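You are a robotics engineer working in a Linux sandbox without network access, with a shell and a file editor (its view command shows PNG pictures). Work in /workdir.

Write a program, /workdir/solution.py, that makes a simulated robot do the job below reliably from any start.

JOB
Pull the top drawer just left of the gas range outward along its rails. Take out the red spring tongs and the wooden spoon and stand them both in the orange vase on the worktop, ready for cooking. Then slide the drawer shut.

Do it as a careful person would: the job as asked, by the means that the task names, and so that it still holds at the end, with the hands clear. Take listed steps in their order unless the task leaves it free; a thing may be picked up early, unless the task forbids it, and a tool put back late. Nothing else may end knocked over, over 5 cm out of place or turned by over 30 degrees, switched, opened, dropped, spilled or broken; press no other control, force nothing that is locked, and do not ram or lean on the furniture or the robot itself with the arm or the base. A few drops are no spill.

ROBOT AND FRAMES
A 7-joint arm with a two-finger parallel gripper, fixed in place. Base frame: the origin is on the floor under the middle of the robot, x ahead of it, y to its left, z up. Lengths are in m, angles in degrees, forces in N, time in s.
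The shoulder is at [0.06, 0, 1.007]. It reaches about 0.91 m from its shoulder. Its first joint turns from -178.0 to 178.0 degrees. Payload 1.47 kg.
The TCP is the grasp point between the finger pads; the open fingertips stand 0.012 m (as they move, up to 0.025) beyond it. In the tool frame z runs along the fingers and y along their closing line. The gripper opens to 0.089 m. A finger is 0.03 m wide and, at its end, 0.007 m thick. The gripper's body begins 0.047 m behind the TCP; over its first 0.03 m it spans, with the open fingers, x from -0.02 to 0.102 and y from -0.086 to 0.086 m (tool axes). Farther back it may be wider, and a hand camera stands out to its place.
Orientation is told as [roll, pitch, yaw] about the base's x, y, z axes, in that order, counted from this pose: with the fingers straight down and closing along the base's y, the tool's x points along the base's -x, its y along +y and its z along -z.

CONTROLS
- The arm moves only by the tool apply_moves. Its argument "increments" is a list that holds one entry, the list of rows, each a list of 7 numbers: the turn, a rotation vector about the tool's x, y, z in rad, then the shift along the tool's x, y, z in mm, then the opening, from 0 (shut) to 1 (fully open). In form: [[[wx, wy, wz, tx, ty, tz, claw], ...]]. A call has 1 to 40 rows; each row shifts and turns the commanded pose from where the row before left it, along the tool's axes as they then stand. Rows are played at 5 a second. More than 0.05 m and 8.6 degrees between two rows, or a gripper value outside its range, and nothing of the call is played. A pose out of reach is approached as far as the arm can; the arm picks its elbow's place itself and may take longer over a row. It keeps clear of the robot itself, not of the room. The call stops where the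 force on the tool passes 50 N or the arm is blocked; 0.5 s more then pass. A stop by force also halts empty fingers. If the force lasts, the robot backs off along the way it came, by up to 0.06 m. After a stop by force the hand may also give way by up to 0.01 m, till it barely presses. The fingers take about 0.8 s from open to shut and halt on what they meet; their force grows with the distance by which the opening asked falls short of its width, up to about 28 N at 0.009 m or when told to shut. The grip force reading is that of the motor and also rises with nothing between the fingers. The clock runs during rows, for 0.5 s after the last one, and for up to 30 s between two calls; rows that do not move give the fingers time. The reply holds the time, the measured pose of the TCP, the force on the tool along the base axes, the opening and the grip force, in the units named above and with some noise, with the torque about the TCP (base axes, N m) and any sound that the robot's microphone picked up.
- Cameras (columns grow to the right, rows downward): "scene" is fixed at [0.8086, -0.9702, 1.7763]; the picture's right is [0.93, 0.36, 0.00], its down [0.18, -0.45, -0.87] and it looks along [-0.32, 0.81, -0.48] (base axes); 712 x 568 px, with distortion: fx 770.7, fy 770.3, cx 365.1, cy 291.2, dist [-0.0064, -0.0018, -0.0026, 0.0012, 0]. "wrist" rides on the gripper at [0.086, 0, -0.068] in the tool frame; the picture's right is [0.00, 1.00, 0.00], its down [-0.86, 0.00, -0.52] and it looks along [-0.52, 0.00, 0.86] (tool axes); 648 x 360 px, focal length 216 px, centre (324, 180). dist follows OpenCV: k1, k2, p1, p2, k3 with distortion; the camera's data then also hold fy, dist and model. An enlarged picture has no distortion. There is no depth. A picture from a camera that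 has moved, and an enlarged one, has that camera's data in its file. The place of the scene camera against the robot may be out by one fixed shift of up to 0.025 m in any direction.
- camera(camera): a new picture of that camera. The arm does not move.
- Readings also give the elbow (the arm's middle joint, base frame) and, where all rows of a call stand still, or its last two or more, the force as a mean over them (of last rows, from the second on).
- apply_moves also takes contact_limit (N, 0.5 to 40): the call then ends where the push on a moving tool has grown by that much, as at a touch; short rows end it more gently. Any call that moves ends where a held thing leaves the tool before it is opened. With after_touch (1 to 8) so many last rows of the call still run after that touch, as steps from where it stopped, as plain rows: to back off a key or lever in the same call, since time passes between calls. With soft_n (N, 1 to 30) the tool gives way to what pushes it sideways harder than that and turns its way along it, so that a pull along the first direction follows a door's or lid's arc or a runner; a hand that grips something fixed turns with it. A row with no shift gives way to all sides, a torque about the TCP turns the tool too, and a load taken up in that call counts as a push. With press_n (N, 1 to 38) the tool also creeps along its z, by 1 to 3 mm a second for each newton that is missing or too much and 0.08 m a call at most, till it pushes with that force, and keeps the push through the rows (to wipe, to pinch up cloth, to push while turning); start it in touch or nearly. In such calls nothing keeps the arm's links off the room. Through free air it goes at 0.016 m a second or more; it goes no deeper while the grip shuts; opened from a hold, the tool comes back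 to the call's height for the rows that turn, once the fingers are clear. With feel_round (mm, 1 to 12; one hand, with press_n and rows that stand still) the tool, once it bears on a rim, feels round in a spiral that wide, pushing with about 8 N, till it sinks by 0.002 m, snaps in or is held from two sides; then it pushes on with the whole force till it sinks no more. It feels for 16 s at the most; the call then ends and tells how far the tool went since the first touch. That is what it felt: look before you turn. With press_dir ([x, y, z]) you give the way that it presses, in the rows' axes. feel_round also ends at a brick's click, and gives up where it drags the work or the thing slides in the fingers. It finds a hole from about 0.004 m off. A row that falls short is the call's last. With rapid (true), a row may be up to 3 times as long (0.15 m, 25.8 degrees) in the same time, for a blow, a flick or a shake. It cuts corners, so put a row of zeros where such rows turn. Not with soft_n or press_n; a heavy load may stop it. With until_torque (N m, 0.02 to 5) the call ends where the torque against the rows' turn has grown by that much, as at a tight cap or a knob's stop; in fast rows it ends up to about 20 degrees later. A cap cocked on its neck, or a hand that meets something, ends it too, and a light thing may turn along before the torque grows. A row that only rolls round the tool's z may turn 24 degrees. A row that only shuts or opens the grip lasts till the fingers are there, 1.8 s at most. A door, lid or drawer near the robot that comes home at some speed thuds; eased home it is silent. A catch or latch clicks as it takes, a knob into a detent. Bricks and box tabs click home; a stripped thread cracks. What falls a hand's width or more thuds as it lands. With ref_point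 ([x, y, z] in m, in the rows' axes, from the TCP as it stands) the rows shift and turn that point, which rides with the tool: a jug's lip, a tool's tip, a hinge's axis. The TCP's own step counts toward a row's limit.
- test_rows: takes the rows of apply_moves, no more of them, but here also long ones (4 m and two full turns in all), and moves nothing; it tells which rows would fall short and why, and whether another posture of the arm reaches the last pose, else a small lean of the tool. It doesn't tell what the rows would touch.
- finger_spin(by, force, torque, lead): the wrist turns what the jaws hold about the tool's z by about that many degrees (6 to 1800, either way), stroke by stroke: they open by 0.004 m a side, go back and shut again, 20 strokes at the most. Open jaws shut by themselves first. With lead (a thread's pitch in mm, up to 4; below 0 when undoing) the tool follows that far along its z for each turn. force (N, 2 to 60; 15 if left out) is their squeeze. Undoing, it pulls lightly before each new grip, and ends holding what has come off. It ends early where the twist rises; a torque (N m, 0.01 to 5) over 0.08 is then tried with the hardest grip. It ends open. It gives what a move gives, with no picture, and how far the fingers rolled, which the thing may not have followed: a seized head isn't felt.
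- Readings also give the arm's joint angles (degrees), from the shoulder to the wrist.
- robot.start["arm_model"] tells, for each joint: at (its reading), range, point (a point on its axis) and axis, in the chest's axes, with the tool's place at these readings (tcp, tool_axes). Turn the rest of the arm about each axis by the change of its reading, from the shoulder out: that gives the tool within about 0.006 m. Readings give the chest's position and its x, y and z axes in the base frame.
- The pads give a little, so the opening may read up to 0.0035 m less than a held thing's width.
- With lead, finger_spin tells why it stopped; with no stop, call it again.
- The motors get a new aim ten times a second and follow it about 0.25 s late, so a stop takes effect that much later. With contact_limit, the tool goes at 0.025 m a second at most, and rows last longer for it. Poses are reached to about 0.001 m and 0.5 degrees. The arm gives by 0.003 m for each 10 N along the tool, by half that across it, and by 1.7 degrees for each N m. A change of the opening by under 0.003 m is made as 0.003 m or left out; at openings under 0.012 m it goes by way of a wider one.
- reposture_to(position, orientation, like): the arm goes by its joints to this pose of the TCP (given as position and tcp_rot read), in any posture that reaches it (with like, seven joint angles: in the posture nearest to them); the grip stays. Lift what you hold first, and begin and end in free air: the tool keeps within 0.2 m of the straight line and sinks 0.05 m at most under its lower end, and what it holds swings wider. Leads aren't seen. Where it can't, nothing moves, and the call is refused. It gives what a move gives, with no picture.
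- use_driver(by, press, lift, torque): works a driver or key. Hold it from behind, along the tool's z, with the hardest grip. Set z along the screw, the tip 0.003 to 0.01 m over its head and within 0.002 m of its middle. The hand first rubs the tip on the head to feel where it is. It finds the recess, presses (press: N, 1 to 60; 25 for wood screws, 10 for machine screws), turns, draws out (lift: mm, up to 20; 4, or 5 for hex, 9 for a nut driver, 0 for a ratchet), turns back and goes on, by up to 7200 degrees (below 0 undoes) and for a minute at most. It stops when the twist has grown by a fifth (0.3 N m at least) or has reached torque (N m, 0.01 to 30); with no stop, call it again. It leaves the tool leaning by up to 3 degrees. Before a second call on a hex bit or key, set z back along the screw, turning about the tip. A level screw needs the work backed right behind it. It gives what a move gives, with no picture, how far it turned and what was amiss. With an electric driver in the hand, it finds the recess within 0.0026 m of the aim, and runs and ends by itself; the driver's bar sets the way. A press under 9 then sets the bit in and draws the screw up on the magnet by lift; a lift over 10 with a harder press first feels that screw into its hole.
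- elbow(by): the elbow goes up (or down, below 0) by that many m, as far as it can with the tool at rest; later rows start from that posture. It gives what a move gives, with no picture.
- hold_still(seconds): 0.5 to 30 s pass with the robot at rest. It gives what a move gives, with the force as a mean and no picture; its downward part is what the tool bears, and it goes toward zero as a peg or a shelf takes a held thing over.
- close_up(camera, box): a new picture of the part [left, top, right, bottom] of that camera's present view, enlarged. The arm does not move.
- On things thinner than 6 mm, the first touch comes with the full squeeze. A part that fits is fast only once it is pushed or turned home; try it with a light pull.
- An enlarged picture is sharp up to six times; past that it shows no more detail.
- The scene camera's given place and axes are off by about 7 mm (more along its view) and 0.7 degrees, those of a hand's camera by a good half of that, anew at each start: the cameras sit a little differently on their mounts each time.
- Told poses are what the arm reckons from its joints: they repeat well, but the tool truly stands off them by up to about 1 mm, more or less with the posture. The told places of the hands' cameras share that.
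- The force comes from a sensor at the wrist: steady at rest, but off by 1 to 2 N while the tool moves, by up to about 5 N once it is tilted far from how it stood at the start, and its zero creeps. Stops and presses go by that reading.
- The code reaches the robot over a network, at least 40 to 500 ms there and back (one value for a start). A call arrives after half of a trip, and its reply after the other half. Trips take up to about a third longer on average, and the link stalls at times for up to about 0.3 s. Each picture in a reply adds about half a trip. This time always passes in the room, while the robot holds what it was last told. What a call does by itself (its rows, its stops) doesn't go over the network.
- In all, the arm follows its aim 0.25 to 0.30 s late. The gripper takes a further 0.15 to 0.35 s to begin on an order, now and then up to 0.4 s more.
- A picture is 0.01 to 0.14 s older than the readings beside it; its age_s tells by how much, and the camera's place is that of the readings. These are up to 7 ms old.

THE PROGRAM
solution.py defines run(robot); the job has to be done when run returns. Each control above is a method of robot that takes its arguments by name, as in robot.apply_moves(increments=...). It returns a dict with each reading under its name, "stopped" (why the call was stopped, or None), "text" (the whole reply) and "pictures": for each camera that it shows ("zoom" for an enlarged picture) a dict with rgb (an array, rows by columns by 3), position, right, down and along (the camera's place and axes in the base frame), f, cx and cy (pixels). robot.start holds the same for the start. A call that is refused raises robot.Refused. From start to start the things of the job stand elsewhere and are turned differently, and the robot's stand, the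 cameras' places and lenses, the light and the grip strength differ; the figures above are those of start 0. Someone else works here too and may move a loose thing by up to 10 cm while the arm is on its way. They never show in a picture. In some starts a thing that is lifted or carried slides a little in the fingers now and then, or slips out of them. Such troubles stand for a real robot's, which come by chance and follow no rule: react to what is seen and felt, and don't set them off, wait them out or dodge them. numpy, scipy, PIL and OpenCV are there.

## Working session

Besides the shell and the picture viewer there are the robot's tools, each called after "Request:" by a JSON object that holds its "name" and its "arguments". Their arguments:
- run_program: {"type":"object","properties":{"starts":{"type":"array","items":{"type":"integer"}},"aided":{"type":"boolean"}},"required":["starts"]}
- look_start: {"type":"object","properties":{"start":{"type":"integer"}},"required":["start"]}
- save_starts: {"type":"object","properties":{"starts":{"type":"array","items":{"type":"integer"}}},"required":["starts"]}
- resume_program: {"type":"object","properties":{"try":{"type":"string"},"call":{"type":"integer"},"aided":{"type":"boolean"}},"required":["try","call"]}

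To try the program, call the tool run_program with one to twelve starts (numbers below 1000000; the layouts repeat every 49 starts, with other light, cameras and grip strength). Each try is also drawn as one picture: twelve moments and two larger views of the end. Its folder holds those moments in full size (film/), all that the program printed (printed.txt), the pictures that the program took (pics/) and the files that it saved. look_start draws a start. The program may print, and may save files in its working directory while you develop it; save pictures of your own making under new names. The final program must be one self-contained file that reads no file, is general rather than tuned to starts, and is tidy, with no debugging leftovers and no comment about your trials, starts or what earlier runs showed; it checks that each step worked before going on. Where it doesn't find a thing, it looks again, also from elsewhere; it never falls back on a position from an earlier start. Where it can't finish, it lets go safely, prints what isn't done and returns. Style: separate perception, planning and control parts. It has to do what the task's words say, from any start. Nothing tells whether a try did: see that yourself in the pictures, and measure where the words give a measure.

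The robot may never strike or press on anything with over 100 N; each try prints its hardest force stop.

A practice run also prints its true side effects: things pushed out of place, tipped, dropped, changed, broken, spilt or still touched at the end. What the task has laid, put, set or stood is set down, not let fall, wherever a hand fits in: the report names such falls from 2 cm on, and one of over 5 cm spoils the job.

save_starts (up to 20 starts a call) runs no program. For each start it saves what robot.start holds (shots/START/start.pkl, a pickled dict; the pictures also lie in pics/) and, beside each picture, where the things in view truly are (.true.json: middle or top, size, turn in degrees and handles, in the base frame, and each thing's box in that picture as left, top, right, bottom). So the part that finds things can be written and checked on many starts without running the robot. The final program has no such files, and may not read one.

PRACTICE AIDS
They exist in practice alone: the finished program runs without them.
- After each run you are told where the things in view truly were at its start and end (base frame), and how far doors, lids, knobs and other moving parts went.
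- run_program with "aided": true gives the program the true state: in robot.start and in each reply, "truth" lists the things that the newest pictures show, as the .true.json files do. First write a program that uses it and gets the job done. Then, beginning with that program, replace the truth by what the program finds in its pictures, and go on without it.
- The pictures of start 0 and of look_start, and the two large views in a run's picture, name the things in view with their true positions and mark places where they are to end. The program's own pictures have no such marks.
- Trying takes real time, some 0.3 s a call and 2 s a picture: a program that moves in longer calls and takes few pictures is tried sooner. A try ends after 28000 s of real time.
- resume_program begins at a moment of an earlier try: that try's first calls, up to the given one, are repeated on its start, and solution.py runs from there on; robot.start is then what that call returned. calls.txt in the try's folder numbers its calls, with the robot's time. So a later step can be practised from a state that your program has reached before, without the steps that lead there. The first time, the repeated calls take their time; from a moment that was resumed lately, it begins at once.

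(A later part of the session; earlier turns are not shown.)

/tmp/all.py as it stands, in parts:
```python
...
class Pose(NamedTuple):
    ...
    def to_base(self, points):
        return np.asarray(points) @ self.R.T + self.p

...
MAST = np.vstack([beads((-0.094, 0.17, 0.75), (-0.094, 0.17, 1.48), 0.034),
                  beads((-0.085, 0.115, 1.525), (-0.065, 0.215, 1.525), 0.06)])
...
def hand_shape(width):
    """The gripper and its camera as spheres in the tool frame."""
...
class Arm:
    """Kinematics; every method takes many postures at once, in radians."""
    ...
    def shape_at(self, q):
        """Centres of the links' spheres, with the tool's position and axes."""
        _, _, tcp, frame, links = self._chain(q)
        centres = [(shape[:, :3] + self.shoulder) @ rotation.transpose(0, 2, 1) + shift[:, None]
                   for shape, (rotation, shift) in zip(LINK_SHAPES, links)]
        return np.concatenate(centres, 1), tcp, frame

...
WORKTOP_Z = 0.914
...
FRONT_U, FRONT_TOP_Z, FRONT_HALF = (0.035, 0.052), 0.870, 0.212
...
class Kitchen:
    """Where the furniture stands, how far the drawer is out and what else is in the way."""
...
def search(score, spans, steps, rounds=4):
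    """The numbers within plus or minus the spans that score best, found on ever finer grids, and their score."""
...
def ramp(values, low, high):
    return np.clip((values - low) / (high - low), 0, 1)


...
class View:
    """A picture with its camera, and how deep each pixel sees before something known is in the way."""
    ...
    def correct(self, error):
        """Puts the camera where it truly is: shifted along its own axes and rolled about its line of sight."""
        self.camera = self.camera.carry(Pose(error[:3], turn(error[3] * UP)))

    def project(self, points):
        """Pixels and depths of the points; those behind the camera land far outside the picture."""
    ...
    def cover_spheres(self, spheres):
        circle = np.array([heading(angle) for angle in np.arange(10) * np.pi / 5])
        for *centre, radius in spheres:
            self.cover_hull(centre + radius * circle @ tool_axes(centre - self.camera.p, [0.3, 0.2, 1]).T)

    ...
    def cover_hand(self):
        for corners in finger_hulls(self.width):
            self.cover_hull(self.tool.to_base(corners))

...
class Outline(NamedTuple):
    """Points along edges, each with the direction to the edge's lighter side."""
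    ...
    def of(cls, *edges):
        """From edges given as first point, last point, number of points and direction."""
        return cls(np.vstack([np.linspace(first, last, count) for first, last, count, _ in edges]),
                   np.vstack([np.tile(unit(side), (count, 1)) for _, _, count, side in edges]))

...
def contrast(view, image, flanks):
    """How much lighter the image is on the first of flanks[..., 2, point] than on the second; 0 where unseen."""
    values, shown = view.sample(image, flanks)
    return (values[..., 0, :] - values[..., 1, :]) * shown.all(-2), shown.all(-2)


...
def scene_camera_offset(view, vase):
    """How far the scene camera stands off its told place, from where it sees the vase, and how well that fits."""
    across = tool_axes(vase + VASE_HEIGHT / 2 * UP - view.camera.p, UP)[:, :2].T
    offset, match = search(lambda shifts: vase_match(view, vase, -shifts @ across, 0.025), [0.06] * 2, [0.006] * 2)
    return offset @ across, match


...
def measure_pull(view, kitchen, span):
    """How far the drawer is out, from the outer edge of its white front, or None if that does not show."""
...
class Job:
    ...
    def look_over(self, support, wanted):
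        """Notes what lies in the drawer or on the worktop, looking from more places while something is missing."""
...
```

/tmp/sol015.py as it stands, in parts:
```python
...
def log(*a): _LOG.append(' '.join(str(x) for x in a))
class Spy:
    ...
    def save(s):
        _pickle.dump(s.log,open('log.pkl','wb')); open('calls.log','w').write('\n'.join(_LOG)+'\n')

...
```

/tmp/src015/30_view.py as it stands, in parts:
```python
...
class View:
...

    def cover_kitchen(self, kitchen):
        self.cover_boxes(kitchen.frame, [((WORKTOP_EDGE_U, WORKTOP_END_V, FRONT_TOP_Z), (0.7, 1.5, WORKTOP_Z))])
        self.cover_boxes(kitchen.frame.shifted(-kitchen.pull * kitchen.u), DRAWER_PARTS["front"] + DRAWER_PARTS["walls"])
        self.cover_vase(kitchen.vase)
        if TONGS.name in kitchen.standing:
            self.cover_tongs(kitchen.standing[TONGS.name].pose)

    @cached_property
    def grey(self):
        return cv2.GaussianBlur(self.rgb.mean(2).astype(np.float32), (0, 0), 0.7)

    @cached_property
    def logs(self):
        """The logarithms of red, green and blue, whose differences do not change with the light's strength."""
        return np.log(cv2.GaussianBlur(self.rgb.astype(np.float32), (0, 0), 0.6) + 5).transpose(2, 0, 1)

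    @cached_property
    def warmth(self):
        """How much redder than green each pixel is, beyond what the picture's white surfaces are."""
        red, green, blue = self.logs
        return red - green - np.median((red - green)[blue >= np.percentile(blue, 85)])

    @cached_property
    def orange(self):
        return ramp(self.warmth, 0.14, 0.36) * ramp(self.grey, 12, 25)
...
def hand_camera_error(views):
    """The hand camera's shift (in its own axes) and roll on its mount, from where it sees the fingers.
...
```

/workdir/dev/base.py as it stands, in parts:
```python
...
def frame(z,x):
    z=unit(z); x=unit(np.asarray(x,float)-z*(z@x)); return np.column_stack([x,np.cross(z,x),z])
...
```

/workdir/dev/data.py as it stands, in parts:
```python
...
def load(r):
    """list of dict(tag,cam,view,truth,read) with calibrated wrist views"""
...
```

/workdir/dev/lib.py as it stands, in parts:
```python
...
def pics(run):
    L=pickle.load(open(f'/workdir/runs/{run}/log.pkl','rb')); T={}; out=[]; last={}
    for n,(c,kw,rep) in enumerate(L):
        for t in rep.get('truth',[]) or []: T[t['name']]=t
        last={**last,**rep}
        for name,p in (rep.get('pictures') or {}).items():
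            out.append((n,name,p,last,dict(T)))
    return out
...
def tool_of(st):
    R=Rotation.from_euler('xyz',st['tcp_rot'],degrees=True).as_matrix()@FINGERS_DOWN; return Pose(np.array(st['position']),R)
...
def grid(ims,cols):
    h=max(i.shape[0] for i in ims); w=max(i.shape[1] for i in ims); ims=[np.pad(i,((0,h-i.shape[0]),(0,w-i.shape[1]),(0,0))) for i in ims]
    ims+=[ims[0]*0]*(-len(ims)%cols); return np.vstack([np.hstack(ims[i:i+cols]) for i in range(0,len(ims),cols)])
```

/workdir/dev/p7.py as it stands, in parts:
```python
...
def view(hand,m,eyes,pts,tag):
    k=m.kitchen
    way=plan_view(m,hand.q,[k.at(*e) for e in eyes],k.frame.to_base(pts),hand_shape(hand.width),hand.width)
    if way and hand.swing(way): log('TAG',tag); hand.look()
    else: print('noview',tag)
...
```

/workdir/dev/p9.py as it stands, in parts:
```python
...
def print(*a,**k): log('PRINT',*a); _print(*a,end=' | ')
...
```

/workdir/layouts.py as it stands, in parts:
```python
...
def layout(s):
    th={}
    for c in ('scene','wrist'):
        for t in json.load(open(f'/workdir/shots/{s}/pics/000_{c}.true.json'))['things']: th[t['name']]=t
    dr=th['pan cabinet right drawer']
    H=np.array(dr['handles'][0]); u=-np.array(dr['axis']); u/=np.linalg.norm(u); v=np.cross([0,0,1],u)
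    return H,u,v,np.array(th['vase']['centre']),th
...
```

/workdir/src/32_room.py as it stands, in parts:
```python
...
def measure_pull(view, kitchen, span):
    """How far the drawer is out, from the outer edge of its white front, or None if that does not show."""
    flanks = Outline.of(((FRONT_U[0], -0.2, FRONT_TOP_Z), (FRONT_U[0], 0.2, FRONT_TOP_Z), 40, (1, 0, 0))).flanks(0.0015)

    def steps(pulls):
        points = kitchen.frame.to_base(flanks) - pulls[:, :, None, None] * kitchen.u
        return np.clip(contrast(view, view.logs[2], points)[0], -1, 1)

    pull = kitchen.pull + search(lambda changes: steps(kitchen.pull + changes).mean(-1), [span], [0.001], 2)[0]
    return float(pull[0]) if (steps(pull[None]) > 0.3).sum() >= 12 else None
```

```bash
cd /workdir; grep -h -E "look_over|slide_once|survey" runs/015_start135/calls.log | cut -c1-220 | head -30; sed -n 1,60p runs/015_start141/calls.log | cut -c1-200
```

```text
> survey
< survey ('kitchen err', [1, -1], np.float64(0.44), 'vase', [-1, 3], 'cam', [-2, -1, 2, -7], 'scene', [9, -18, 13])
> slide_once
< slide_once goal 0.256 pull 0.252
> look_over
< look_over ('FOUND', ['floor', 'pull 0.254 true 0.255', 'ton [1, -3, 5] tilt0 at [-0.08, -0.07, 0.2, -0.09]', 'woo [-3, 0, 7] tilt0 at [-0.07, 0.02, 0.23, 0.02]', 'tur [-3, -1, 7] tilt0 at [-0.08, 0.11, 0.25, 0.11]'])
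> look_over
< look_over ('FOUND', ['worktop', 'pull 0.254 true 0.255', 'woo [-3, 0, 7] tilt0 at [-0.07, 0.02, 0.23, 0.02]', 'tur [-3, -1, 7] tilt0 at [-0.08, 0.11, 0.25, 0.11]', 'ton [0, -4, 1] tilt0 at [0.05, -0.14, 0.06, 0.14]'])
> look_over
< look_over ('FOUND', ['floor', 'pull 0.224 true 0.255', 'tur [-4, -2, 6] tilt0 at [-0.08, 0.11, 0.25, 0.11]', 'woo [-3, 0, 2] tilt0 at [-0.07, 0.02, 0.23, 0.02]'])
> look_over
< look_over ('FOUND', ['floor', 'pull 0.222 true 0.255', 'tur [-5, -3, 7] tilt0 at [-0.08, 0.11, 0.25, 0.11]', 'woo [-4, 1, 0] tilt0 at [-0.07, 0.02, 0.23, 0.02]'])
> look_over
< look_over ('FOUND', ['floor', 'pull 0.222 true 0.255', 'tur [-5, -3, 10] tilt0 at [-0.08, 0.11, 0.25, 0.11]', 'woo [-3, 0, 2] tilt0 at [-0.07, 0.02, 0.23, 0.02]'])
> look_over
< look_over ('FOUND', ['floor', 'pull 0.222 true 0.255', 'tur [-5, -3, 7] tilt0 at [-0.08, 0.11, 0.25, 0.11]', 'woo [-3, 0, 2] tilt0 at [-0.07, 0.02, 0.23, 0.02]'])
> look_over
< look_over ('FOUND', ['floor', 'pull 0.222 true 0.255', 'tur [-5, -2, 6] tilt0 at [-0.08, 0.11, 0.25, 0.11]', 'woo [-3, 0, 1] tilt0 at [-0.07, 0.02, 0.23, 0.02]'])
> look_over
< look_over ('FOUND', ['floor', 'pull 0.222 true 0.255', 'tur [-5, -3, 7] tilt0 at [-0.08, 0.11, 0.25, 0.11]', 'woo [-4, -1, 3] tilt0 at [-0.07, 0.02, 0.23, 0.02]'])
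> slide_once
< slide_once RAISES the force on the tool passed its limit at 50 N (the readings are from after the stop); the commanded pose is now the measured one
> slide_once
< slide_once RAISES it is not between the fingers
> slide_once
< slide_once goal 0.000 pull 0.000
> survey
  #3 repos t4  [0.3362, 0.382, 1.2655] F [-0.2, -0.3, 0.4] w 0.0887 q [65, 2, -10, 67, 0, 101, -83] dq12   
  #4 repos t5  [0.263, 0.5718, 1.1788] F [0.3, 0.0, 0.1] w 0.0887 q [88, 13, -20, 74, 3, 74, -24] dq4   
  #7 repos t8  [0.2995, 0.5553, 1.1417] F [0.5, 0.0, -0.3] w 0.0887 q [74, 7, -10, 89, 11, 60, -31] dq2   
  #10 repos t10  [0.2719, 0.5671, 1.1264] F [0.2, 0.0, 0.1] w 0.0887 q [96, 6, -27, 94, 0, 55, -23] dq4   
  #13 repos t13  [0.2868, 0.5587, 1.2024] F [-0.1, 0.2, 0.2] w 0.0887 q [92, 10, -29, 76, 6, 71, 4] dq4   
< survey ('kitchen err', [-12, -11], np.float64(0.16), 'vase', [-2, 5], 'cam', [1, -11, 12, -2], 'scene', [24, -1, 17])
> slide_once
  #17 apply t17  [0.287, 0.5587, 1.2026] F [0.1, 0.0, 0.1] w 0.036 q [92, 10, -29, 76, 6, 71, 4]    
  #18 repos t18  [0.1338, 0.5092, 0.9374] F [-0.4, 0.0, -0.1] w 0.036 q [89, 26, 5, 88, -25, 88, 18] dq2   
  #19 repos t20  [0.0328, 0.4303, 0.8331] F [0.1, -0.2, 0.0] w 0.036 q [88, 42, 34, 100, -54, 105, 30] dq1   
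  #20 repos t21  [0.1317, 0.5705, 0.8246] F [0.2, 0.0, 0.2] w 0.036 q [72, 56, 46, 90, -88, 104, 28] dq3   
  #21 apply t22  [0.1678, 0.5692, 0.8069] F [1.1, 0.4, 0.3] w 0.036 q [69, 56, 43, 92, -91, 101, 28]    
  #22 apply t24  [0.184, 0.5696, 0.7986] F [-0.2, -1.8, -0.4] w 0.036 q [67, 56, 42, 93, -91, 98, 29]  {'contact_limit': 8} STOP stopped in row 1: the force on the tool changed by as much as was asked
  #23 apply t25  [0.1839, 0.5698, 0.7988] F [-0.2, -2.0, -0.4] w 0.0357 q [67, 56, 42, 93, -91, 99, 29]    
  #24 apply t26  [0.1222, 0.5707, 0.8298] F [0.3, -0.1, 0.0] w 0.036 q [74, 54, 44, 90, -87, 104, 28]    
< slide_once RAISES stopped in row 1: the force on the tool changed by as much as was asked; the commanded pose now lies on the row's line, as far along as the tool got
PRINT The drawer: stopped in row 1: the force on the tool changed by as much as was asked; the commanded pose now lies on the row's line, as far along as the tool got
> slide_once
  #25 apply t28  [0.1211, 0.5712, 0.8295] F [0.0, 0.1, 0.2] w 0.036 q [74, 55, 44, 90, -87, 104, 28]    
  #26 repos t29  [0.1321, 0.5704, 0.8237] F [0.0, -0.1, 0.4] w 0.036 q [68, 59, 52, 90, -94, 109, 28] dq3   
  #27 apply t30  [0.1672, 0.5702, 0.808] F [0.3, 0.0, 0.2] w 0.036 q [64, 59, 50, 92, -95, 105, 28]    
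  #28 apply t32  [0.185, 0.5687, 0.7973] F [-0.2, -1.0, 0.2] w 0.036 q [63, 59, 49, 93, -96, 103, 28]  {'contact_limit': 8} STOP stopped in row 2: the force on the tool changed by as much as was asked
  #29 apply t32  [0.1851, 0.5694, 0.7987] F [-1.0, -1.7, 0.0] w 0.036 q [64, 60, 49, 93, -96, 104, 28]    
  #30 apply t34  [0.1231, 0.5701, 0.8294] F [0.2, 0.2, 0.0] w 0.036 q [70, 58, 50, 89, -91, 109, 28]    
< slide_once RAISES stopped in row 2: the force on the tool changed by as much as was asked; the commanded pose now lies on the row's line, as far along as the tool got
PRINT The drawer: stopped in row 2: the force on the tool changed by as much as was asked; the commanded pose now lies on the row's line, as far along as the tool got
> slide_once
  #31 apply t35  [0.1228, 0.5703, 0.8293] F [0.3, 0.1, 0.2] w 0.036 q [70, 58, 50, 89, -91, 109, 28]    
  #32 repos t36  [0.1309, 0.5711, 0.8248] F [0.3, 0.2, 0.2] w 0.036 q [70, 57, 48, 90, -90, 106, 28] dq1   
  #33 apply t37  [0.1677, 0.5691, 0.8067] F [0.2, 0.0, 0.3] w 0.036 q [67, 57, 46, 92, -92, 103, 28]    
  #34 apply t39  [0.184, 0.5695, 0.7977] F [-1.6, -0.3, 0.3] w 0.036 q [66, 57, 45, 93, -93, 100, 28]  {'contact_limit': 8} STOP stopped in row 1: the force on the tool changed by as much as was asked
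  #35 apply t40  [0.1846, 0.5692, 0.7981] F [-2.0, -1.6, 1.1] w 0.036 q [66, 57, 45, 93, -93, 100, 28]    
  #36 apply t41  [0.1229, 0.5695, 0.8294] F [0.3, 0.2, 0.3] w 0.036 q [72, 56, 47, 90, -89, 106, 28]    
< slide_once RAISES stopped in row 1: the force on the tool changed by as much as was asked; the commanded pose now lies on the row's line, as far along as the tool got
PRINT The drawer: stopped in row 1: the force on the tool changed by as much as was asked; the commanded pose now lies on the row's line, as far along as the tool got
> slide_once
  #37 apply t42  [0.1227, 0.5695, 0.8292] F [0.2, 0.1, 0.0] w 0.036 q [72, 56, 47, 90, -89, 106, 28]    
  #38 repos t43  [0.1321, 0.5707, 0.8246] F [0.2, 0.0, -0.1] w 0.036 q [72, 56, 46, 90, -89, 105, 28] dq1   
  #39 apply t44  [0.1667, 0.5696, 0.8068] F [-0.1, 0.0, 0.5] w 0.036 q [68, 56, 44, 93, -91, 101, 28]    
  #40 apply t46  [0.1841, 0.5698, 0.7979] F [-0.8, -0.8, 0.5] w 0.036 q [67, 56, 43, 93, -92, 99, 29]  {'contact_limit': 8} STOP stopped in row 2: the force on the tool changed by as much as was asked
  #41 apply t47  [0.1841, 0.5698, 0.7979] F [-1.1, -0.6, -0.2] w 0.036 q [67, 56, 43, 93, -92, 99, 29]    
  #42 apply t48  [0.1224, 0.57, 0.8296] F [0.1, -0.3, 0.1] w 0.036 q [73, 55, 45, 90, -87, 104, 28]    
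< slide_once RAISES stopped in row 2: the force on the tool changed by as much as was asked; the commanded pose now lies on the row's line, as far along as the tool got
PRINT The drawer: stopped in row 2: the force on the tool changed by as much as was asked; the commanded pose now lies on the row's line, as far along as the tool got
> slide_once
  #43 apply t49  [0.1216, 0.5701, 0.8293] F [0.2, 0.4, 0.2] w 0.036 q [73, 55, 45, 90, -87, 104, 28]    
  #44 repos t50  [0.131, 0.5704, 0.8245] F [-0.3, -0.2, 0.3] w 0.036 q [74, 54, 43, 90, -87, 103, 28] dq2   
  #45 apply t51  [0.1676, 0.5696, 0.8073] F [0.0, -0.1, 0.4] w 0.036 q [70, 54, 41, 92, -89, 99, 28]    
  #46 apply t53  [0.1847, 0.5696, 0.797] F [-0.5, -2.3, -0.1] w 0.0357 q [69, 54, 40, 93, -90, 96, 29]  {'contact_limit': 8} STOP stopped in row 2: the force on the tool changed by as much as was aske
  #47 apply t54  [0.1841, 0.5695, 0.7982] F [-0.9, -1.0, -0.4] w 0.036 q [69, 54, 40, 94, -90, 96, 29]    
  #48 apply t55  [0.1221, 0.5705, 0.829] F [0.0, -0.1, 0.2] w 0.036 q [75, 53, 42, 90, -85, 102, 28]    
< slide_once RAISES stopped in row 2: the force on the tool changed by as much as was asked; the commanded pose now lies on the row's line, as far along as the tool got
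PRINT The drawer: stopped in row 2: the force on the tool changed by as much as was asked; the commanded pose now lies on the row's line, as far along as the tool got
> slide_once
  #49 apply t56  [0.1223, 0.5705, 0.8289] F [0.1, -0.2, 0.5] w 0.036 q [75, 53, 42, 90, -85, 102, 28]    
  #50 repos t57  [0.1311, 0.5701, 0.8247] F [0.1, 0.0, 0.3] w 0.036 q [74, 54, 41, 90, -86, 102, 28] dq3   
  #51 apply t58  [0.1682, 0.57, 0.8066] F [0.2, -0.3, 0.7] w 0.036 q [71, 54, 39, 92, -88, 98, 29]    
  #52 apply t60  [0.1842, 0.5696, 0.7986] F [-0.1, -0.7, 0.7] w 0.036 q [70, 54, 38, 93, -89, 96, 29]  {'contact_limit': 8} STOP stopped in row 1: the force on the tool changed by as much as was asked
  #53 apply t61  [0.1837, 0.5698, 0.7985] F [-1.1, -2.9, 1.0] w 0.036 q [70, 54, 38, 92, -88, 96, 29]    
```

```bash
cd /workdir; cat dev/hovers.py dev/hovlib.py dev/cases.py dev/plan_all.py; cat layouts.py
```

```text
"""collects the held_now pictures of traced runs -> /tmp/hov.pkl"""
import sys,pickle,re,os,numpy as np
out=[]
for run in sorted(r for r in os.listdir('/workdir/runs') if r[:3] in sys.argv[1:]):
    L=pickle.load(open(f'/workdir/runs/{run}/log.pkl','rb')); lines=open(f'/workdir/runs/{run}/calls.log').read().split('\n')
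    sv=[l for l in lines if l.startswith('< survey')][0]; cam=np.array(eval(re.search(r"'cam', (\[.*?\])",sv).group(1)))/1e3; sc=np.array(eval(re.search(r"'scene', (\[.*?\])",sv).group(1)))/1e3
    n=0; seen=set()
    for l in lines:
        m=re.match(r'  #(\d+)',l)
        if m: n=int(m.group(1))
        if l.startswith('> carry_out'): plan=l
        if l.startswith('< held_now') and L[n+1][0]=='close_up' and n not in seen:
            seen.add(n); T={}
            for c,k,rep in L[:n+3]:
                for t in rep.get('truth',[]) or []: T[t['name']]=t
            out.append(dict(run=run,n=n,plan=plan,read={k:v for k,v in L[n][2].items() if k not in('pictures','truth')},zoom=L[n+1][2]['pictures']['zoom'],wrist=L[n+2][2]['pictures']['wrist'],truth=T,cam=cam,scene=sc,line=l))
pickle.dump(out,open('/tmp/hov.pkl','wb')); print(len(out))
exec(open('/workdir/dev/states.py').read())
exec('def overlay'+open('/workdir/dev/data.py').read().split('def overlay')[1].split('def scene_setup')[0])
H=pickle.load(open('/tmp/hov.pkl','rb'))
G={k.name:utensil_grips(k,(0.19,0.2) if k is SPOON else (0.195,0.215,0.25)) for k in (SPOON,TONGS)}
def short(g): d=gdesc(g).split(); return ' '.join([d[0]]+d[2:])
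def setup(h):
    kind=TONGS if 'tongs' in h['plan'] else SPOON; tool=tool_of(h['read']); w=h['read']['grip_width']; s=int(h['run'].split('start')[1]); arm=Arm(start_of(s%49))
    W=View(h['wrist'],tool,w); W.correct(h['cam']); W.cover_hand(); Z=View(h['zoom']); Z.camera=Z.camera.shifted(h['scene'])
    Z.cover_spheres(np.vstack([np.column_stack([arm.shape_at(np.radians(h['read']['joint angles'])[None])[0][0],arm.radii]),tool.place(hand_shape(w)),MAST]))
    vase=np.array([*h['truth']['vase']['centre'][:2],WORKTOP_Z])
    for v in (W,Z): v.cover_vase(vase)
    gs=[g for g in G[kind.name] if short(g).replace('t-0','t0')+"'" in h['plan'].replace('t-0','t0')]; t=h['truth'][kind.name]
    g=min(gs,key=lambda g:np.linalg.norm(tool.carry(g.held).to_base([.117 if kind is TONGS else .09,0,0])-t['handles'][0])) if gs else None
    return kind,tool,W,Z,g,vase,t
def spoon_truth(tool,g,t):
    x=unit(np.array(t['centre'])-t['handles'][0]); x=unit(x-tool.R[:,1]*(x@tool.R[:,1])); z=np.cross(x,(tool.R@g.held.R)[:,1])
    return Pose((np.array(t['centre'])+t['handles'][0])/2-.1195*x,np.column_stack([x,np.cross(z,x),z]))
HS=[h for h in H if 'stand' in h['plan']]
MARKS={'tongs':np.array([[.117,0,0],[.149,.0145,0]]),'wooden spoon':np.array([[.09,0,0],[.1495,0,.002]])}
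def truth_pose(kind,tool,g,t):
    from scipy.optimize import least_squares
    pin=np.array([0,0,g.held.to_base([np.dot(-g.held.p,g.held.R[:,0]),0,0])[2]])
    def P(n):
        T=turn(n[3:6]); return tool.carry(Pose(pin+n[:3]+T@(g.held.p-pin),T@g.held.R))
    r=least_squares(lambda n:np.r_[(P(n).to_base(MARKS[kind.name])-[t['handles'][0],t['centre']]).ravel()/.0008,n/[.03,.0005,.0025,.02,.3,.05]],np.zeros(6),x_scale=.01)
    return P(r.x),r.x
exec(open('/workdir/dev/lib.py').read())
import time
SUR={int(k):v for k,v in json.load(open('/workdir/dev/survey.json')).items()}
def case(s):
    k=true_kitchen(s); st=start_of(s%49); arm=Arm(st); m=Motion(arm,k,np.array(st['pictures']['scene']['position'])); k.pull=min(.39,widest_pull(k,.006))
    d=SUR.get(s)
    if not d or 'tongs' not in d:
        keys=[x for x in sorted(SUR) if 'tongs' in SUR[x]]; d=SUR[keys[s%len(keys)]]
    T={}
    for kind in (TONGS,SPOON,TURNER):
        u,v,yaw=d[kind.name]; a=k.angle+np.radians(yaw); c=k.at(u-k.pull,v,0)
        if kind is TONGS: c=c-.014*heading(a+np.pi/2)-.0065*heading(a)
        T[kind.name]=Thing.lying(kind,c,a,TRAY_FLOOR_Z); k.lying[kind.name]=T[kind.name]
    return k,m,T,np.radians(st['joint angles']),d
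def gdesc(g):
    c=g.tool.p+g.tool.R[:,2]*g.tool.p[2]/-g.tool.R[2,2]
    return 'L%.3f y%+.2f tilt%+.0f cam%+d roll%+.0f'%(c[0],c[1],np.degrees(np.arcsin(-g.tool.R[0,2])),np.sign(g.tool.R[0,0]),np.degrees(np.arctan2(g.tool.R[1,2],-g.tool.R[2,2])))
def gdesc(g):
    c=g.tool.p+g.tool.R[:,2]*g.tool.p[2]/-g.tool.R[2,2]; z=g.held.R[:,0]
    return 'L%.0f y%.0f t%.0f c%d r%.0f'%(c[0]*1e3,c[1]*1e3,np.degrees(np.arcsin(-z[2])),np.sign(z[0]),np.degrees(np.arccos(np.clip(g.tool.R[:,1]@g.held.R[1],-1,1))))
exec(open('/workdir/dev/cases.py').read())
for s in map(int,sys.argv[1:]):
    k,m,T,q,d=case(s); out=[]; 
    for kind in (TONGS,SPOON):
        t0=time.time(); P=UtensilPlanner(m,kind); th=T[kind.name]; msg=[]
        for _ in range(5):
            mv=P.next_move(q,th)
            if not mv: P.widen(); msg.append("(wide)"); mv=P.next_move(q,th)
            if not mv: msg.append("NONE"); break
            msg.append(('stand' if not mv.laid else 'lay' if mv.carry else 'drag')+' '+gdesc(mv.grip)+' %.1f/%.1f'%(mv.pick.cost,mv.put.cost)); q=mv.put.last
            if not mv.laid:
                p=mv.put.way_in[-1].carry(mv.grip.held); k.standing[kind.name]=Thing(kind,p)
                w=k.vase+np.arange(.03,.3,.04)[:,None]*UP; msg.append('hid%.1f'%m.hidden_share(mv.put.postures[HOVER_STEP][None],hand_shape(.01),w)[0]); break
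            th=mv.laid; k.lying[kind.name]=th
        out.append('%s %.0fs: '%(kind.name[0],time.time()-t0)+', '.join(msg))
        del k.lying[kind.name]
    print(s,' | '.join(out),flush=True)
import pickle,json,numpy as np
def layout(s):
    th={}
    for c in ('scene','wrist'):
        for t in json.load(open(f'/workdir/shots/{s}/pics/000_{c}.true.json'))['things']: th[t['name']]=t
    dr=th['pan cabinet right drawer']
    H=np.array(dr['handles'][0]); u=-np.array(dr['axis']); u/=np.linalg.norm(u); v=np.cross([0,0,1],u)
    return H,u,v,np.array(th['vase']['centre']),th
def start(s): return pickle.load(open(f'/workdir/shots/{s}/start.pkl','rb'))
if __name__=='__main__':
  for s in range(49):
    H,u,v,V,th=layout(s)
    k=lambda p:np.round([(p-H)@u,(p-H)@v],3)
    print(s,'yaw',round(np.degrees(np.arctan2(u[1],u[0]))),'base',k(np.zeros(3)),'shoulder',k(np.array([.06,0,0])),'vase',k(V),'dist',round(np.hypot(V[0]-.06,V[1]),2),'cam',k(start(s)['pictures']['scene']['position']))
```

```bash
cd /workdir; cat > dev/pulls.py <<'E'
"""collects look_over('floor') wrist pictures of traced runs -> /tmp/pulls.pkl"""
import sys,pickle,re,os,numpy as np
sys.path.insert(0,'/workdir')
from layouts import layout
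out=[]
for run in sorted(r for r in os.listdir('/workdir/runs') if r[:3] in sys.argv[1:]):
    L=pickle.load(open(f'/workdir/runs/{run}/log.pkl','rb')); lines=open(f'/workdir/runs/{run}/calls.log').read().split('\n')
    sv=[l for l in lines if l.startswith('< survey')][0]; cam=np.array(eval(re.search(r"'cam', (\[.*?\])",sv).group(1)))/1e3
    ke=np.array(eval(re.search(r"'kitchen err', (\[.*?\])",sv).group(1)))/1e3; ang=float(re.search(r"float64\((.*?)\)",sv).group(1))
    s=int(run.split('start')[1]); H,u,v,V,_=layout(s%49); a=np.arctan2(u[1],u[0])+np.radians(ang); U=np.array([np.cos(a),np.sin(a)]); W=np.array([-U[1],U[0]])
    place=[*(H[:2]-ke[0]*U-ke[1]*W),a]
    n=0; ns=None; arm=None
    for l in lines:
        m=re.match(r'  #(\d+)',l)
        if m:
            n=int(m.group(1))
            if ns is not None and n+1<len(L) and L[n+1][0]=='camera' and 'wrist' in L[n+1][2]['pictures']: ns.append(n)
        if l.startswith('< slide_once goal'): arm=float(l.split()[-1])
        if l.startswith('> look_over'): ns=[]
        if l.startswith('< look_over'):
            if "'floor'" in l:
                true=float(re.search(r"true ([\d.]+)",l).group(1))
                for i,k in enumerate(ns): out.append(dict(run=run,n=k,i=i,read={a:b for a,b in L[k][2].items() if a not in('pictures','truth')},wrist=L[k+1][2]['pictures']['wrist'],cam=cam,place=place,arm=arm,true=true,ke=ke))
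            ns=None
pickle.dump(out,open('/tmp/pulls.pkl','wb')); print(len(out))
E
python3 dev/pulls.py 014 015
cat > /tmp/t_pull.py <<'E'
exec(open('/workdir/dev/lib.py').read())
D=pickle.load(open('/tmp/pulls.pkl','rb'))
def mk(d):
    v=View(d['wrist'],tool_of(d['read']),d['read']['grip_width']); v.correct(d['cam']); v.cover_hand()
    k=Kitchen(d['place'],np.array([0,0,WORKTOP_Z])); k.pull=d['arm']; return v,k
if __name__=='__main__':
    rows={}
    for d in D:
        v,k=mk(d); p=measure_pull(v,k,.03); want=d['true']-d['ke'][0]
        rows.setdefault((d['run'],round((d['arm']-want)*1e3)),[]).append('%d:%s'%(d['i'],'-' if p is None else round((p-want)*1e3)))
    for r,x in rows.items(): print(r,' '.join(x))
E
python3 /tmp/t_pull.py
```

```text
92
('014_start57', 0) 0:-2 0:-2 0:-2
('014_start59', -9) 0:0 0:0 0:1 0:0 0:1 0:0 0:0
('014_start60', -4) 0:1 0:0
('014_start61', -2) 0:0 0:2 0:2
('014_start64', -2) 0:0 0:0 0:2
('014_start65', -5) 0:-1 0:2 0:-1 0:-1
('014_start68', 2) 0:-1 0:0 0:-1 0:-1
('014_start70', -3) 0:1 0:0 0:1 0:2
('014_start71', -6) 0:-2 0:-2 0:-1
('014_start72', -2) 0:-2 0:-2 0:1
('014_start76', -4) 0:0 0:0 0:1 0:0
('014_start77', -5) 0:-1 0:-3 0:-3 0:-3
('015_start107', -2) 0:6 0:5
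('015_start112', -4) 0:-31 0:0 0:0
('015_start118', 2) 0:0 0:1 0:0
('015_start124', -7) 0:-30 0:0 0:2 1:- 0:2
('015_start127', 2) 0:3 0:3 0:3
('015_start128', -6) 0:0 0:1 0:0
('015_start129', -5) 0:1 0:1 0:0 0:1
('015_start131', 0) 0:-1 0:-1
('015_start133', -4) 0:-2 0:1 0:1 0:2
('015_start135', -2) 0:1 0:-30 0:2 0:-32 0:-32 0:-32 0:-32
('015_start139', -7) 0:-32 0:0 0:-1 0:-1 0:-1 0:-1 0:-1 0:-2 0:-1 0:-1 0:-1 0:-2
```

```bash
cd /workdir; mkdir -p /tmp/v; cat > /tmp/t_pull2.py <<'E'
exec(open('/tmp/t_pull.py').read().split("if __name__")[0])
ims=[]
pick=[('015_start135',1),('015_start112',0),('015_start139',0),('015_start107',0),('015_start124',0),('015_start124',3)]
for run,j in pick:
    d=[x for x in D if x['run']==run][j]; v,k=mk(d); im=gam(v.rgb).copy(); want=d['true']-d['ke'][0]
    for u,col in ((FRONT_U[0],(255,0,0)),(FRONT_U[1],(0,255,0))):
        px,_=v.project(k.frame.to_base([(u-want,y,FRONT_TOP_Z) for y in np.linspace(-.2,.2,9)]))
        for p in px: cv2.circle(im,tuple(np.round(p).astype(int).tolist()),1,col,-1)
    ims.append(im)
save('/tmp/v/pull.png',grid(ims,2))
E
python3 /tmp/t_pull2.py
```

```text
(no output)
```

View /tmp/v/pull.png

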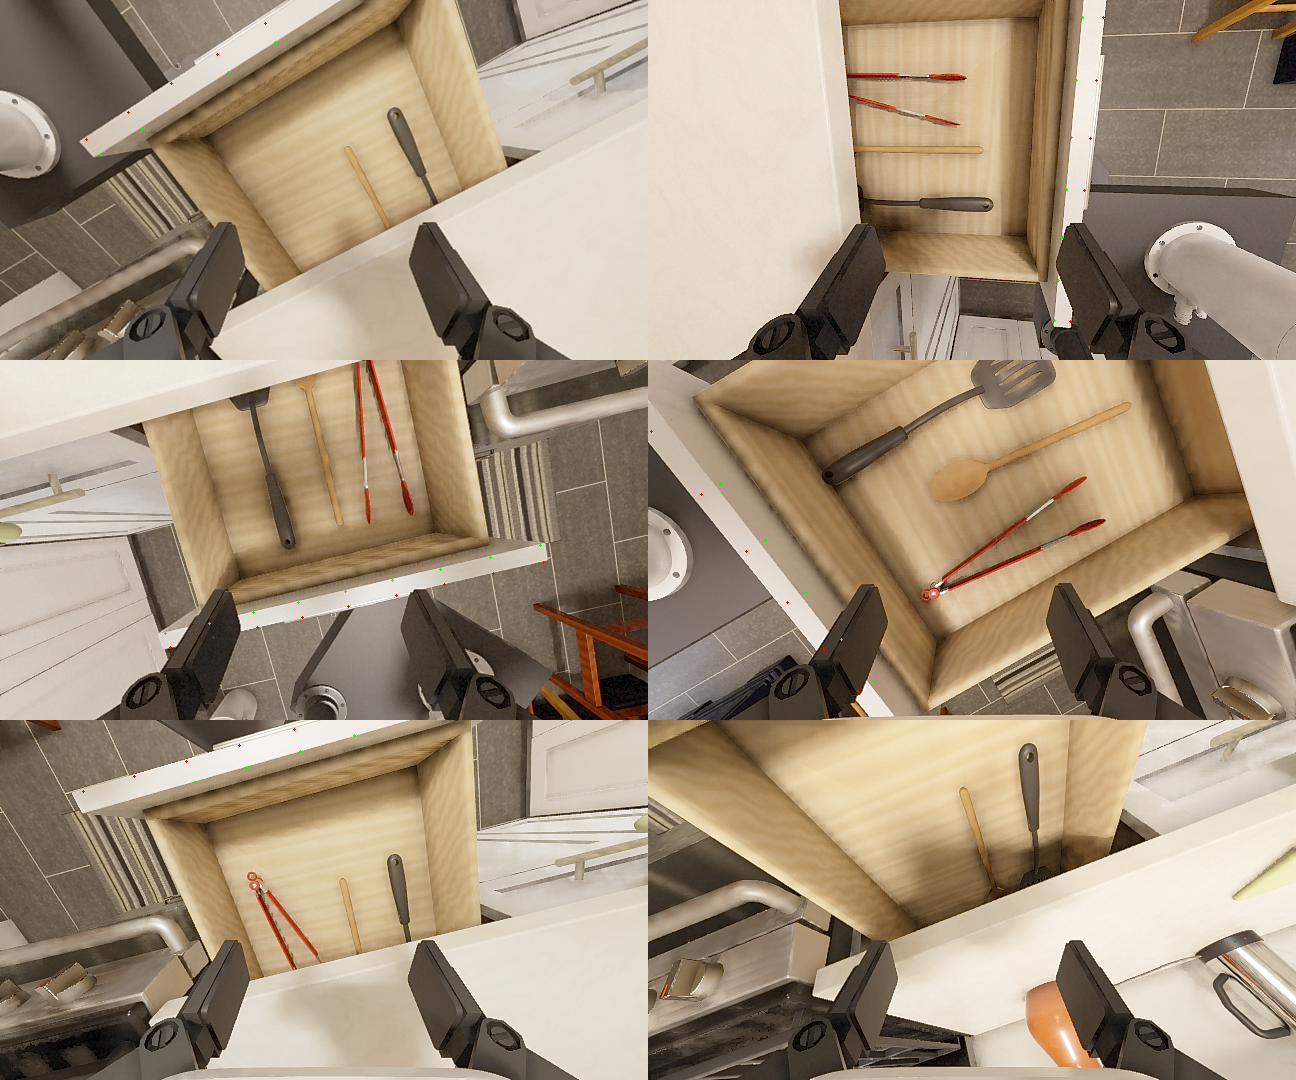

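```bash
cd /workdir; cat > /tmp/t_pull3.py <<'E'
exec(open('/tmp/t_pull.py').read().split("if __name__")[0])
def white(view):
    red,green,blue=view.logs
    bright=blue>=np.percentile(blue,92)
    tint=red-blue-np.median((red-blue)[bright])
    return ramp(blue-np.median(blue[bright])-3*np.maximum(tint-.12,0),-1.1,-0.1)
def mp(view,kitchen,span):
    flanks = Outline.of(((FRONT_U[0], -0.2, FRONT_TOP_Z), (FRONT_U[0], 0.2, FRONT_TOP_Z), 40, (1, 0, 0))).flanks(0.0015)
    W=white(view)
    def steps(pulls):
        points = kitchen.frame.to_base(flanks) - pulls[:, :, None, None] * kitchen.u
        return contrast(view, W, points)[0]
    ch=np.arange(-span,span,.001); sc=steps(kitchen.pull+ch[:,None]).mean(-1)
    pull = kitchen.pull + search(lambda changes: steps(kitchen.pull + changes).mean(-1), [span], [0.001], 2)[0]
    second=sc[np.abs(kitchen.pull+ch-pull[0])>.008].max()
    return float(pull[0]),(steps(pull[None]) > 0.3).sum(),sc.max(),second
rows={}
for d in D:
    v,k=mk(d); p,n,b,s=mp(v,k,.05); want=d['true']-d['ke'][0]
    rows.setdefault((d['run'][4:],round((d['arm']-want)*1e3)),[]).append('%d(%d %.2f/%.2f)'%(round((p-want)*1e3),n,b,s))
for r,x in rows.items(): print(r,' '.join(x[:6]))
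ims=[]
for run,j in [('015_start135',1),('015_start107',0),('015_start112',0),('015_start127',0)]:
    d=[x for x in D if x['run']==run][j]; v,k=mk(d); ims.append(np.repeat((255*white(v)).astype(np.uint8)[...,None],3,2))
save('/tmp/v/pull.png',grid(ims,2))
E
python3 /tmp/t_pull3.py
```

```text
('start57', 0) -2(16 0.34/0.02) -2(15 0.32/0.02) -2(15 0.30/0.02)
('start59', -9) 1(15 0.27/0.02) 0(34 0.73/0.03) 1(17 0.38/0.01) -1(21 0.46/0.02) 1(17 0.30/0.02) 0(23 0.54/0.01)
('start60', -4) 0(16 0.38/0.01) 0(17 0.40/0.01)
('start61', -2) 0(19 0.40/0.07) 2(20 0.46/0.05) 3(18 0.45/0.05)
('start64', -2) 0(19 0.34/0.02) 1(17 0.31/0.00) 2(20 0.44/0.04)
('start65', -5) -1(21 0.49/0.02) 2(21 0.47/0.03) -1(20 0.49/0.03) -1(20 0.50/0.02)
('start68', 2) 0(22 0.54/0.07) 0(17 0.41/0.04) -1(22 0.53/0.08) 0(22 0.53/0.07)
('start70', -3) 1(21 0.47/0.03) 0(21 0.52/0.02) 2(19 0.47/0.02) 2(20 0.50/0.02)
('start71', -6) -2(18 0.39/0.00) -1(18 0.40/0.01) -1(21 0.48/0.05)
('start72', -2) -2(16 0.40/0.02) -2(16 0.40/0.01) 1(19 0.44/0.07)
('start76', -4) 1(18 0.34/0.01) 1(16 0.35/0.04) 1(18 0.35/0.01) 0(16 0.36/0.04)
('start77', -5) -1(22 0.52/0.02) -3(22 0.51/0.01) -3(19 0.44/0.02) -3(22 0.51/0.01)
('start107', -2) 7(17 0.40/0.01) 5(16 0.40/0.04)
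('start112', -4) 4(14 0.31/0.01) 0(19 0.47/0.10) 0(26 0.59/0.04)
('start118', 2) 0(28 0.54/0.07) 0(27 0.51/0.06) 0(29 0.52/0.06)
('start124', -7) 2(13 0.31/0.01) 0(18 0.40/0.01) 2(26 0.46/0.07) -58(0 0.00/0.00) 2(24 0.39/0.02)
('start127', 2) 3(20 0.36/0.06) 3(21 0.41/0.07) 3(20 0.39/0.07)
('start128', -6) 0(19 0.45/0.02) 1(17 0.35/0.02) 1(23 0.57/0.01)
('start129', -5) 1(24 0.48/0.06) 1(20 0.49/0.07) 1(20 0.47/0.06) 1(20 0.48/0.06)
('start131', 0) -1(23 0.47/0.01) -1(25 0.50/0.01)
('start133', -4) -2(17 0.31/0.01) 1(17 0.36/0.01) 1(18 0.39/0.00) 2(23 0.52/0.01)
('start135', -2) 1(24 0.54/0.03) 2(13 0.30/0.02) 2(20 0.48/0.01) -43(0 0.01/0.00) -46(0 0.00/0.00) -43(0 0.01/0.00)
('start139', -7) 0(18 0.35/0.01) 1(28 0.61/0.00) -1(27 0.51/0.04) -1(27 0.49/0.04) -1(28 0.55/0.04) -1(28 0.57/0.04)
```

```bash
cd /workdir; python3 - <<'E'
import re
s=open('src/30_view.py').read()
s=s.replace('''    @cached_property
    def orange(self):''','''    @cached_property
    def white(self):
        """From 0 to 1, how like the picture's white surfaces each pixel is; wood counts as dark."""
        red, _, blue = self.logs
        lightest = blue >= np.percentile(blue, 92)
        tint = red - blue - np.median((red - blue)[lightest])
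        return ramp(blue - np.median(blue[lightest]) - 3 * np.maximum(tint - 0.12, 0), -1.1, -0.1)

    @cached_property
    def orange(self):''')
open('src/30_view.py','w').write(s)
s=open('src/32_room.py').read()
s=s.replace("        return np.clip(contrast(view, view.logs[2], points)[0], -1, 1)\n","        return contrast(view, view.white, points)[0]\n")
s=s.replace("if (steps(pull[None]) > 0.3).sum() >= 12 else None","if (steps(pull[None]) > 0.4).sum() >= 9 else None")
open('src/32_room.py','w').write(s)
E
cat > /tmp/t_cal.py <<'E'
exec(open('/workdir/dev/lib.py').read())
for run in sorted(r for r in os.listdir('/workdir/runs') if r[:3] in ('014','015')):
    P=[p for p in pics(run) if p[1]=='wrist' and p[3]['grip_width']>.08][:14]
    s=int(run.split('start')[1]); out=[]; lastp=None
    for n,name,p,rd,T in P:
        if lastp==rd['position']: continue
        lastp=rd['position']
        e,c=hand_camera_error([View(p,tool_of(rd),rd['grip_width'])]); out.append('%s%.0f'%(str(np.round(e*1e3).astype(int).tolist()).replace(' ',''),c))
    print(run[4:],' '.join(out[:7]),flush=True)
E
OMP_NUM_THREADS=1 python3 /tmp/t_cal.py
```

```text
start57 [1,-2,-2,-6]13 [-1,-3,-5,-2]17 [0,-3,-5,4]23 [2,-5,-12,2]18 [-1,-3,-5,4]32 [-1,-2,-4,7]56 [-1,-3,-4,3]36
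start59 [3,2,9,4]-1 [4,-1,-1,4]23 [2,1,3,-3]27 [1,0,4,0]34 [1,0,4,0]35 [1,1,4,-2]34 [1,1,4,2]22
start60 [-4,-1,6,-3]81 [-4,-2,6,-4]20 [-5,-1,6,-5]10 [-5,-1,6,-4]18 [-4,-2,5,-1]34 [-4,-2,5,2]10 [-4,-2,5,-2]36
start61 [0,-1,-2,-5]65 [-1,-1,-2,-5]11 [-2,-1,0,-8]15 [-1,-1,-2,-5]46 [-1,-2,-2,-9]32 [0,-1,-1,-6]21 [-1,-1,-2,-5]44
start64 [2,-4,5,2]49 [2,-5,5,2]32 [2,-4,4,2]29 [2,-5,5,3]51 [2,-4,5,3]26 [2,-4,6,2]16 [2,-4,5,2]29
start65 [1,-2,-3,3]82 [3,-1,-4,12]19 [1,-2,-3,3]29 [1,-1,-2,-2]18 [0,-1,2,-7]1 [2,-1,-3,5]23 [2,-3,-4,1]40
start68 [0,1,-4,2]60 [1,0,-8,1]5 [0,2,-3,-2]8 [-1,1,-5,3]12 [0,1,-5,3]11 [0,2,-3,0]13 [-1,2,-4,1]69
start70 [-4,-2,7,3]38 [-4,-3,7,1]10 [-3,-4,2,6]15 [6,0,-12,3]9 [-3,-2,8,11]23 [-4,-2,7,9]26 [-3,-2,7,2]67
start71 [2,-5,-1,-2]56 [1,-5,-1,-4]37 [2,-5,-1,-5]33 [2,-4,-1,-4]45 [2,-4,-1,-2]29 [2,-5,0,-4]13 [1,-5,-1,-4]76
start72 [0,-1,14,-1]3 [-2,-2,11,0]12 [-2,-1,10,0]32 [-3,-1,10,-1]12 [-3,-2,10,-3]29 [-2,0,11,8]18 [-3,-2,10,-2]57
start76 [-4,-2,0,6]6 [-5,-2,0,1]15 [-4,-2,0,4]41 [-2,-3,-6,3]19 [-4,-1,0,2]24 [-3,-2,1,5]19 [-4,-2,0,-1]38
start77 [-2,-4,-1,1]11 [-2,-3,-4,0]15 [-3,-5,-4,0]28 [-3,-4,-4,7]15 [-2,-3,-5,2]20 [-3,-4,-5,1]28 [-3,-4,-5,0]31
start107 [3,-2,-2,7]81 [2,-1,-4,-11]14 [4,-1,-4,13]21 [3,-1,-2,5]36 [1,0,4,-3]5 [3,-2,-2,6]45 [3,-1,-1,4]23
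start112 [-2,-1,1,-2]7 [0,-1,6,-5]8 [1,0,7,6]42 [1,0,7,5]31 [1,0,6,4]18 [2,1,10,10]3 [2,0,6,2]40
start118 [4,0,13,-3]13 [6,-1,9,-2]14 [4,0,12,-3]17 [4,0,13,-8]13 [4,0,12,-8]5 [4,2,9,-4]24 [5,0,12,-3]33
start124 [-2,0,-2,0]25 [-3,0,-3,-4]16 [-3,0,-2,-3]22 [-3,0,-2,-1]59 [-3,0,-2,-3]73 [-4,1,0,-1]21 [-2,1,-2,3]40
start127 [5,0,3,-4]9 [0,1,3,0]22 [0,1,4,3]20 [0,2,4,3]27 [-1,1,3,3]24 [-1,2,4,-1]63 [-1,2,4,1]23
start128 [-2,-3,2,3]69 [-2,-2,3,-1]22 [-2,-2,2,1]20 [-2,-2,2,-1]17 [-2,-2,2,1]12 [-2,-2,2,-4]7 [-2,-3,2,1]17
start129 [1,1,-3,-2]62 [0,1,-3,0]13 [-2,2,2,0]9 [0,1,-3,0]39 [0,0,-3,-1]29 [1,0,-1,-2]20 [0,0,-3,-3]69
start131 [-1,-2,2,3]-2 [-5,0,5,6]8 [-3,-2,0,-4]9 [-1,-2,1,6]6 [-4,-1,2,3]8 [-2,-2,-1,1]24 [1,-1,6,2]1
start133 [4,-3,6,-2]7 [4,-2,4,3]21 [4,-4,5,-5]21 [3,-3,5,-5]39 [3,-3,5,-3]37 [3,-3,6,-7]55 [3,-3,5,-3]36
start135 [0,1,5,2]5 [-2,-1,2,-5]11 [0,-2,-5,2]9 [-2,-1,2,-3]12 [-4,0,7,-8]5 [-2,0,2,3]35 [-3,-1,-3,-2]22
start139 [2,-4,1,1]39 [-1,-8,2,0]8 [3,-5,-3,-8]6 [2,-5,-1,0]8 [0,-8,10,-6]9 [2,-4,0,-3]43 [2,-4,-1,2]27
start141 [0,-2,-2,-5]1 [-1,-10,14,-7]12 [5,-5,-15,-3]13 [-7,12,-13,3]12 [2,-3,-6,3]24
```

```bash
cd /workdir; for s in 133 135 107; do grep -h -E "< track_vase|< survey" runs/015_start$s/calls.log | cut -c1-140 | tr '\n' ' ' | sed 's/< track_vase//g; s/np.float64//g'; echo; done
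cat > /tmp/t_off.py <<'E'
exec(open('/workdir/dev/lib.py').read())
ims=[]
for run in sorted(r for r in os.listdir('/workdir/runs') if r[:3] in ('015',)):
    s=int(run.split('start')[1]); arm=Arm(start_of(s%49)); out=[]
    P=[p for p in pics(run) if p[1] in('scene','zoom') and p[0]>0]
    for j,(n,name,p,rd,T) in enumerate(P[:12]):
        v=View(p); tool=tool_of(rd); vase=np.array([*T['vase']['centre'][:2],WORKTOP_Z])
        v.cover_spheres(np.vstack([np.column_stack([arm.shape_at(np.radians(rd['joint angles'])[None])[0][0],arm.radii]),tool.place(hand_shape(rd['grip_width'])),MAST]))
        o,m=scene_camera_offset(v,vase); out.append('%s%s%.2f'%(name[0],str(np.round(o*1e3).astype(int).tolist()).replace(' ',''),m))
    print(run[4:],' '.join(out[:9]),flush=True)
E
OMP_NUM_THREADS=1 python3 /tmp/t_off.py
```

```text
< survey ('kitchen err', [-1, 0], (0.09), 'vase', [-2, 2], 'cam', [4, -4, 4, -4], 'scene', [2, 5, 5])  ((0.012), [-12, 9])  ((0.001), [-12, 9])  ((0.0), [-12, 9])  ((0.001), [-12, 9])  ((0.002), [-11, 10])  ((0.002), [-11, 10])  ((0.001), [-11, 10])  ((0.001), [-11, 10])  ((0.001), [-11, 10])  ((0.004), [-11, 10]) 
< survey ('kitchen err', [1, -1], (0.44), 'vase', [-1, 3], 'cam', [-2, -1, 2, -7], 'scene', [9, -18, 13])  ((0.014), [12, -2])  ((0.0), [12, -2])  ((0.0), [12, -2])  ((0.0), [12, -2])  ((0.001), [12, -2])  ((0.001), [12, -2])  ((0.001), [12, -2])  ((0.002), [12, -2])  ((0.001), [12, -2])  ((0.002), [12, -2])  ((0.001), [12, -2]) 
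< survey ('kitchen err', [2, 1], (0.02), 'vase', [1, 3], 'cam', [3, 1, -7, 7], 'scene', [-16, 5, -6])  ((0.005), [1, 8])  ((0.003), [1, 8])  ((0.001), [1, 8])  ((0.001), [0, 8])  ((0.001), [0, 8])  ((0.002), [0, 8])  ((0.003), [0, 8])  ((0.001), [0, 8]) 
start107 s[-15,1,-8]0.84 s[-15,3,-7]0.80 z[-14,0,-9]0.85 z[-15,0,-9]0.86 z[-14,1,-8]0.81 z[-15,1,-8]0.75 z[-13,0,-8]0.80 z[-13,-3,-11]0.80 z[-14,0,-9]0.80
start112 s[-1,-8,-5]0.86 s[-2,-8,-4]0.70 z[-1,-7,-4]0.87 z[-1,-7,-4]0.87 z[-1,-7,-4]0.63 z[-3,-6,-2]0.71 z[-3,-7,-2]0.65 z[0,-8,-5]0.81 z[0,-7,-5]0.81
start118 s[-16,-3,-4]0.91 s[-16,-3,-4]0.88 z[-17,-3,-5]0.93 z[-16,-3,-4]0.93 z[-16,-3,-4]0.87 z[-17,-3,-5]0.75 z[-17,-3,-4]0.78 z[-15,-1,-2]0.66 z[-16,-3,-4]0.91
start124 s[13,-27,17]0.90 s[12,-28,16]0.89 z[13,-28,17]0.90 z[13,-28,17]0.90 z[13,-28,17]0.90 z[13,-27,16]0.83 z[13,-28,17]0.87 z[12,-28,16]0.62 z[13,-29,17]0.87
start127 s[-12,13,20]0.90 s[-11,12,19]0.90 z[-12,13,21]0.89 z[-12,13,21]0.90 z[-11,13,21]0.84 z[-11,13,20]0.87 z[-8,13,20]0.75 z[-13,13,21]0.87 z[-13,13,21]0.87
start128 s[-17,12,3]0.92 s[-17,12,3]0.92 s[-17,12,3]0.89 z[-17,11,3]0.93 z[-17,11,2]0.93 z[-17,12,3]0.88 z[-17,14,6]0.79 z[-17,12,4]0.87 z[-17,12,4]0.87
start129 s[9,8,16]0.92 s[9,8,16]0.92 z[10,7,16]0.93 z[9,8,16]0.93 z[10,8,17]0.88 z[9,7,16]0.90 z[10,7,16]0.83 z[9,7,16]0.93 z[9,7,16]0.93
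start131 s[7,15,-3]0.88 s[6,15,-3]0.85 z[6,14,-3]0.90 z[6,14,-4]0.90 z[6,14,-3]0.87 z[6,14,-3]0.86 z[6,14,-3]0.86 z[7,15,-2]0.87 z[7,14,-2]0.87
start133 s[7,4,-1]0.90 s[3,6,4]0.85 z[6,4,-1]0.92 z[7,5,-1]0.92 z[7,5,-1]0.86 z[7,5,0]0.88 z[-1,6,8]0.76 z[7,5,0]0.92 z[7,5,0]0.92
start135 s[4,-18,8]0.84 s[7,-21,12]0.70 z[2,-17,7]0.92 z[3,-17,7]0.93 z[3,-17,7]0.92 z[3,-17,7]0.86 z[2,-18,7]0.83 z[2,-18,6]0.83 z[2,-17,6]0.83
start139 s[3,18,8]0.87 s[3,18,9]0.86 z[3,18,9]0.88 z[3,18,9]0.88 z[3,18,9]0.88 z[3,18,9]0.88 z[3,18,9]0.88 z[3,18,9]0.88 z[3,18,9]0.88
start141 s[23,-6,17]0.79 s[23,-6,17]0.77
```

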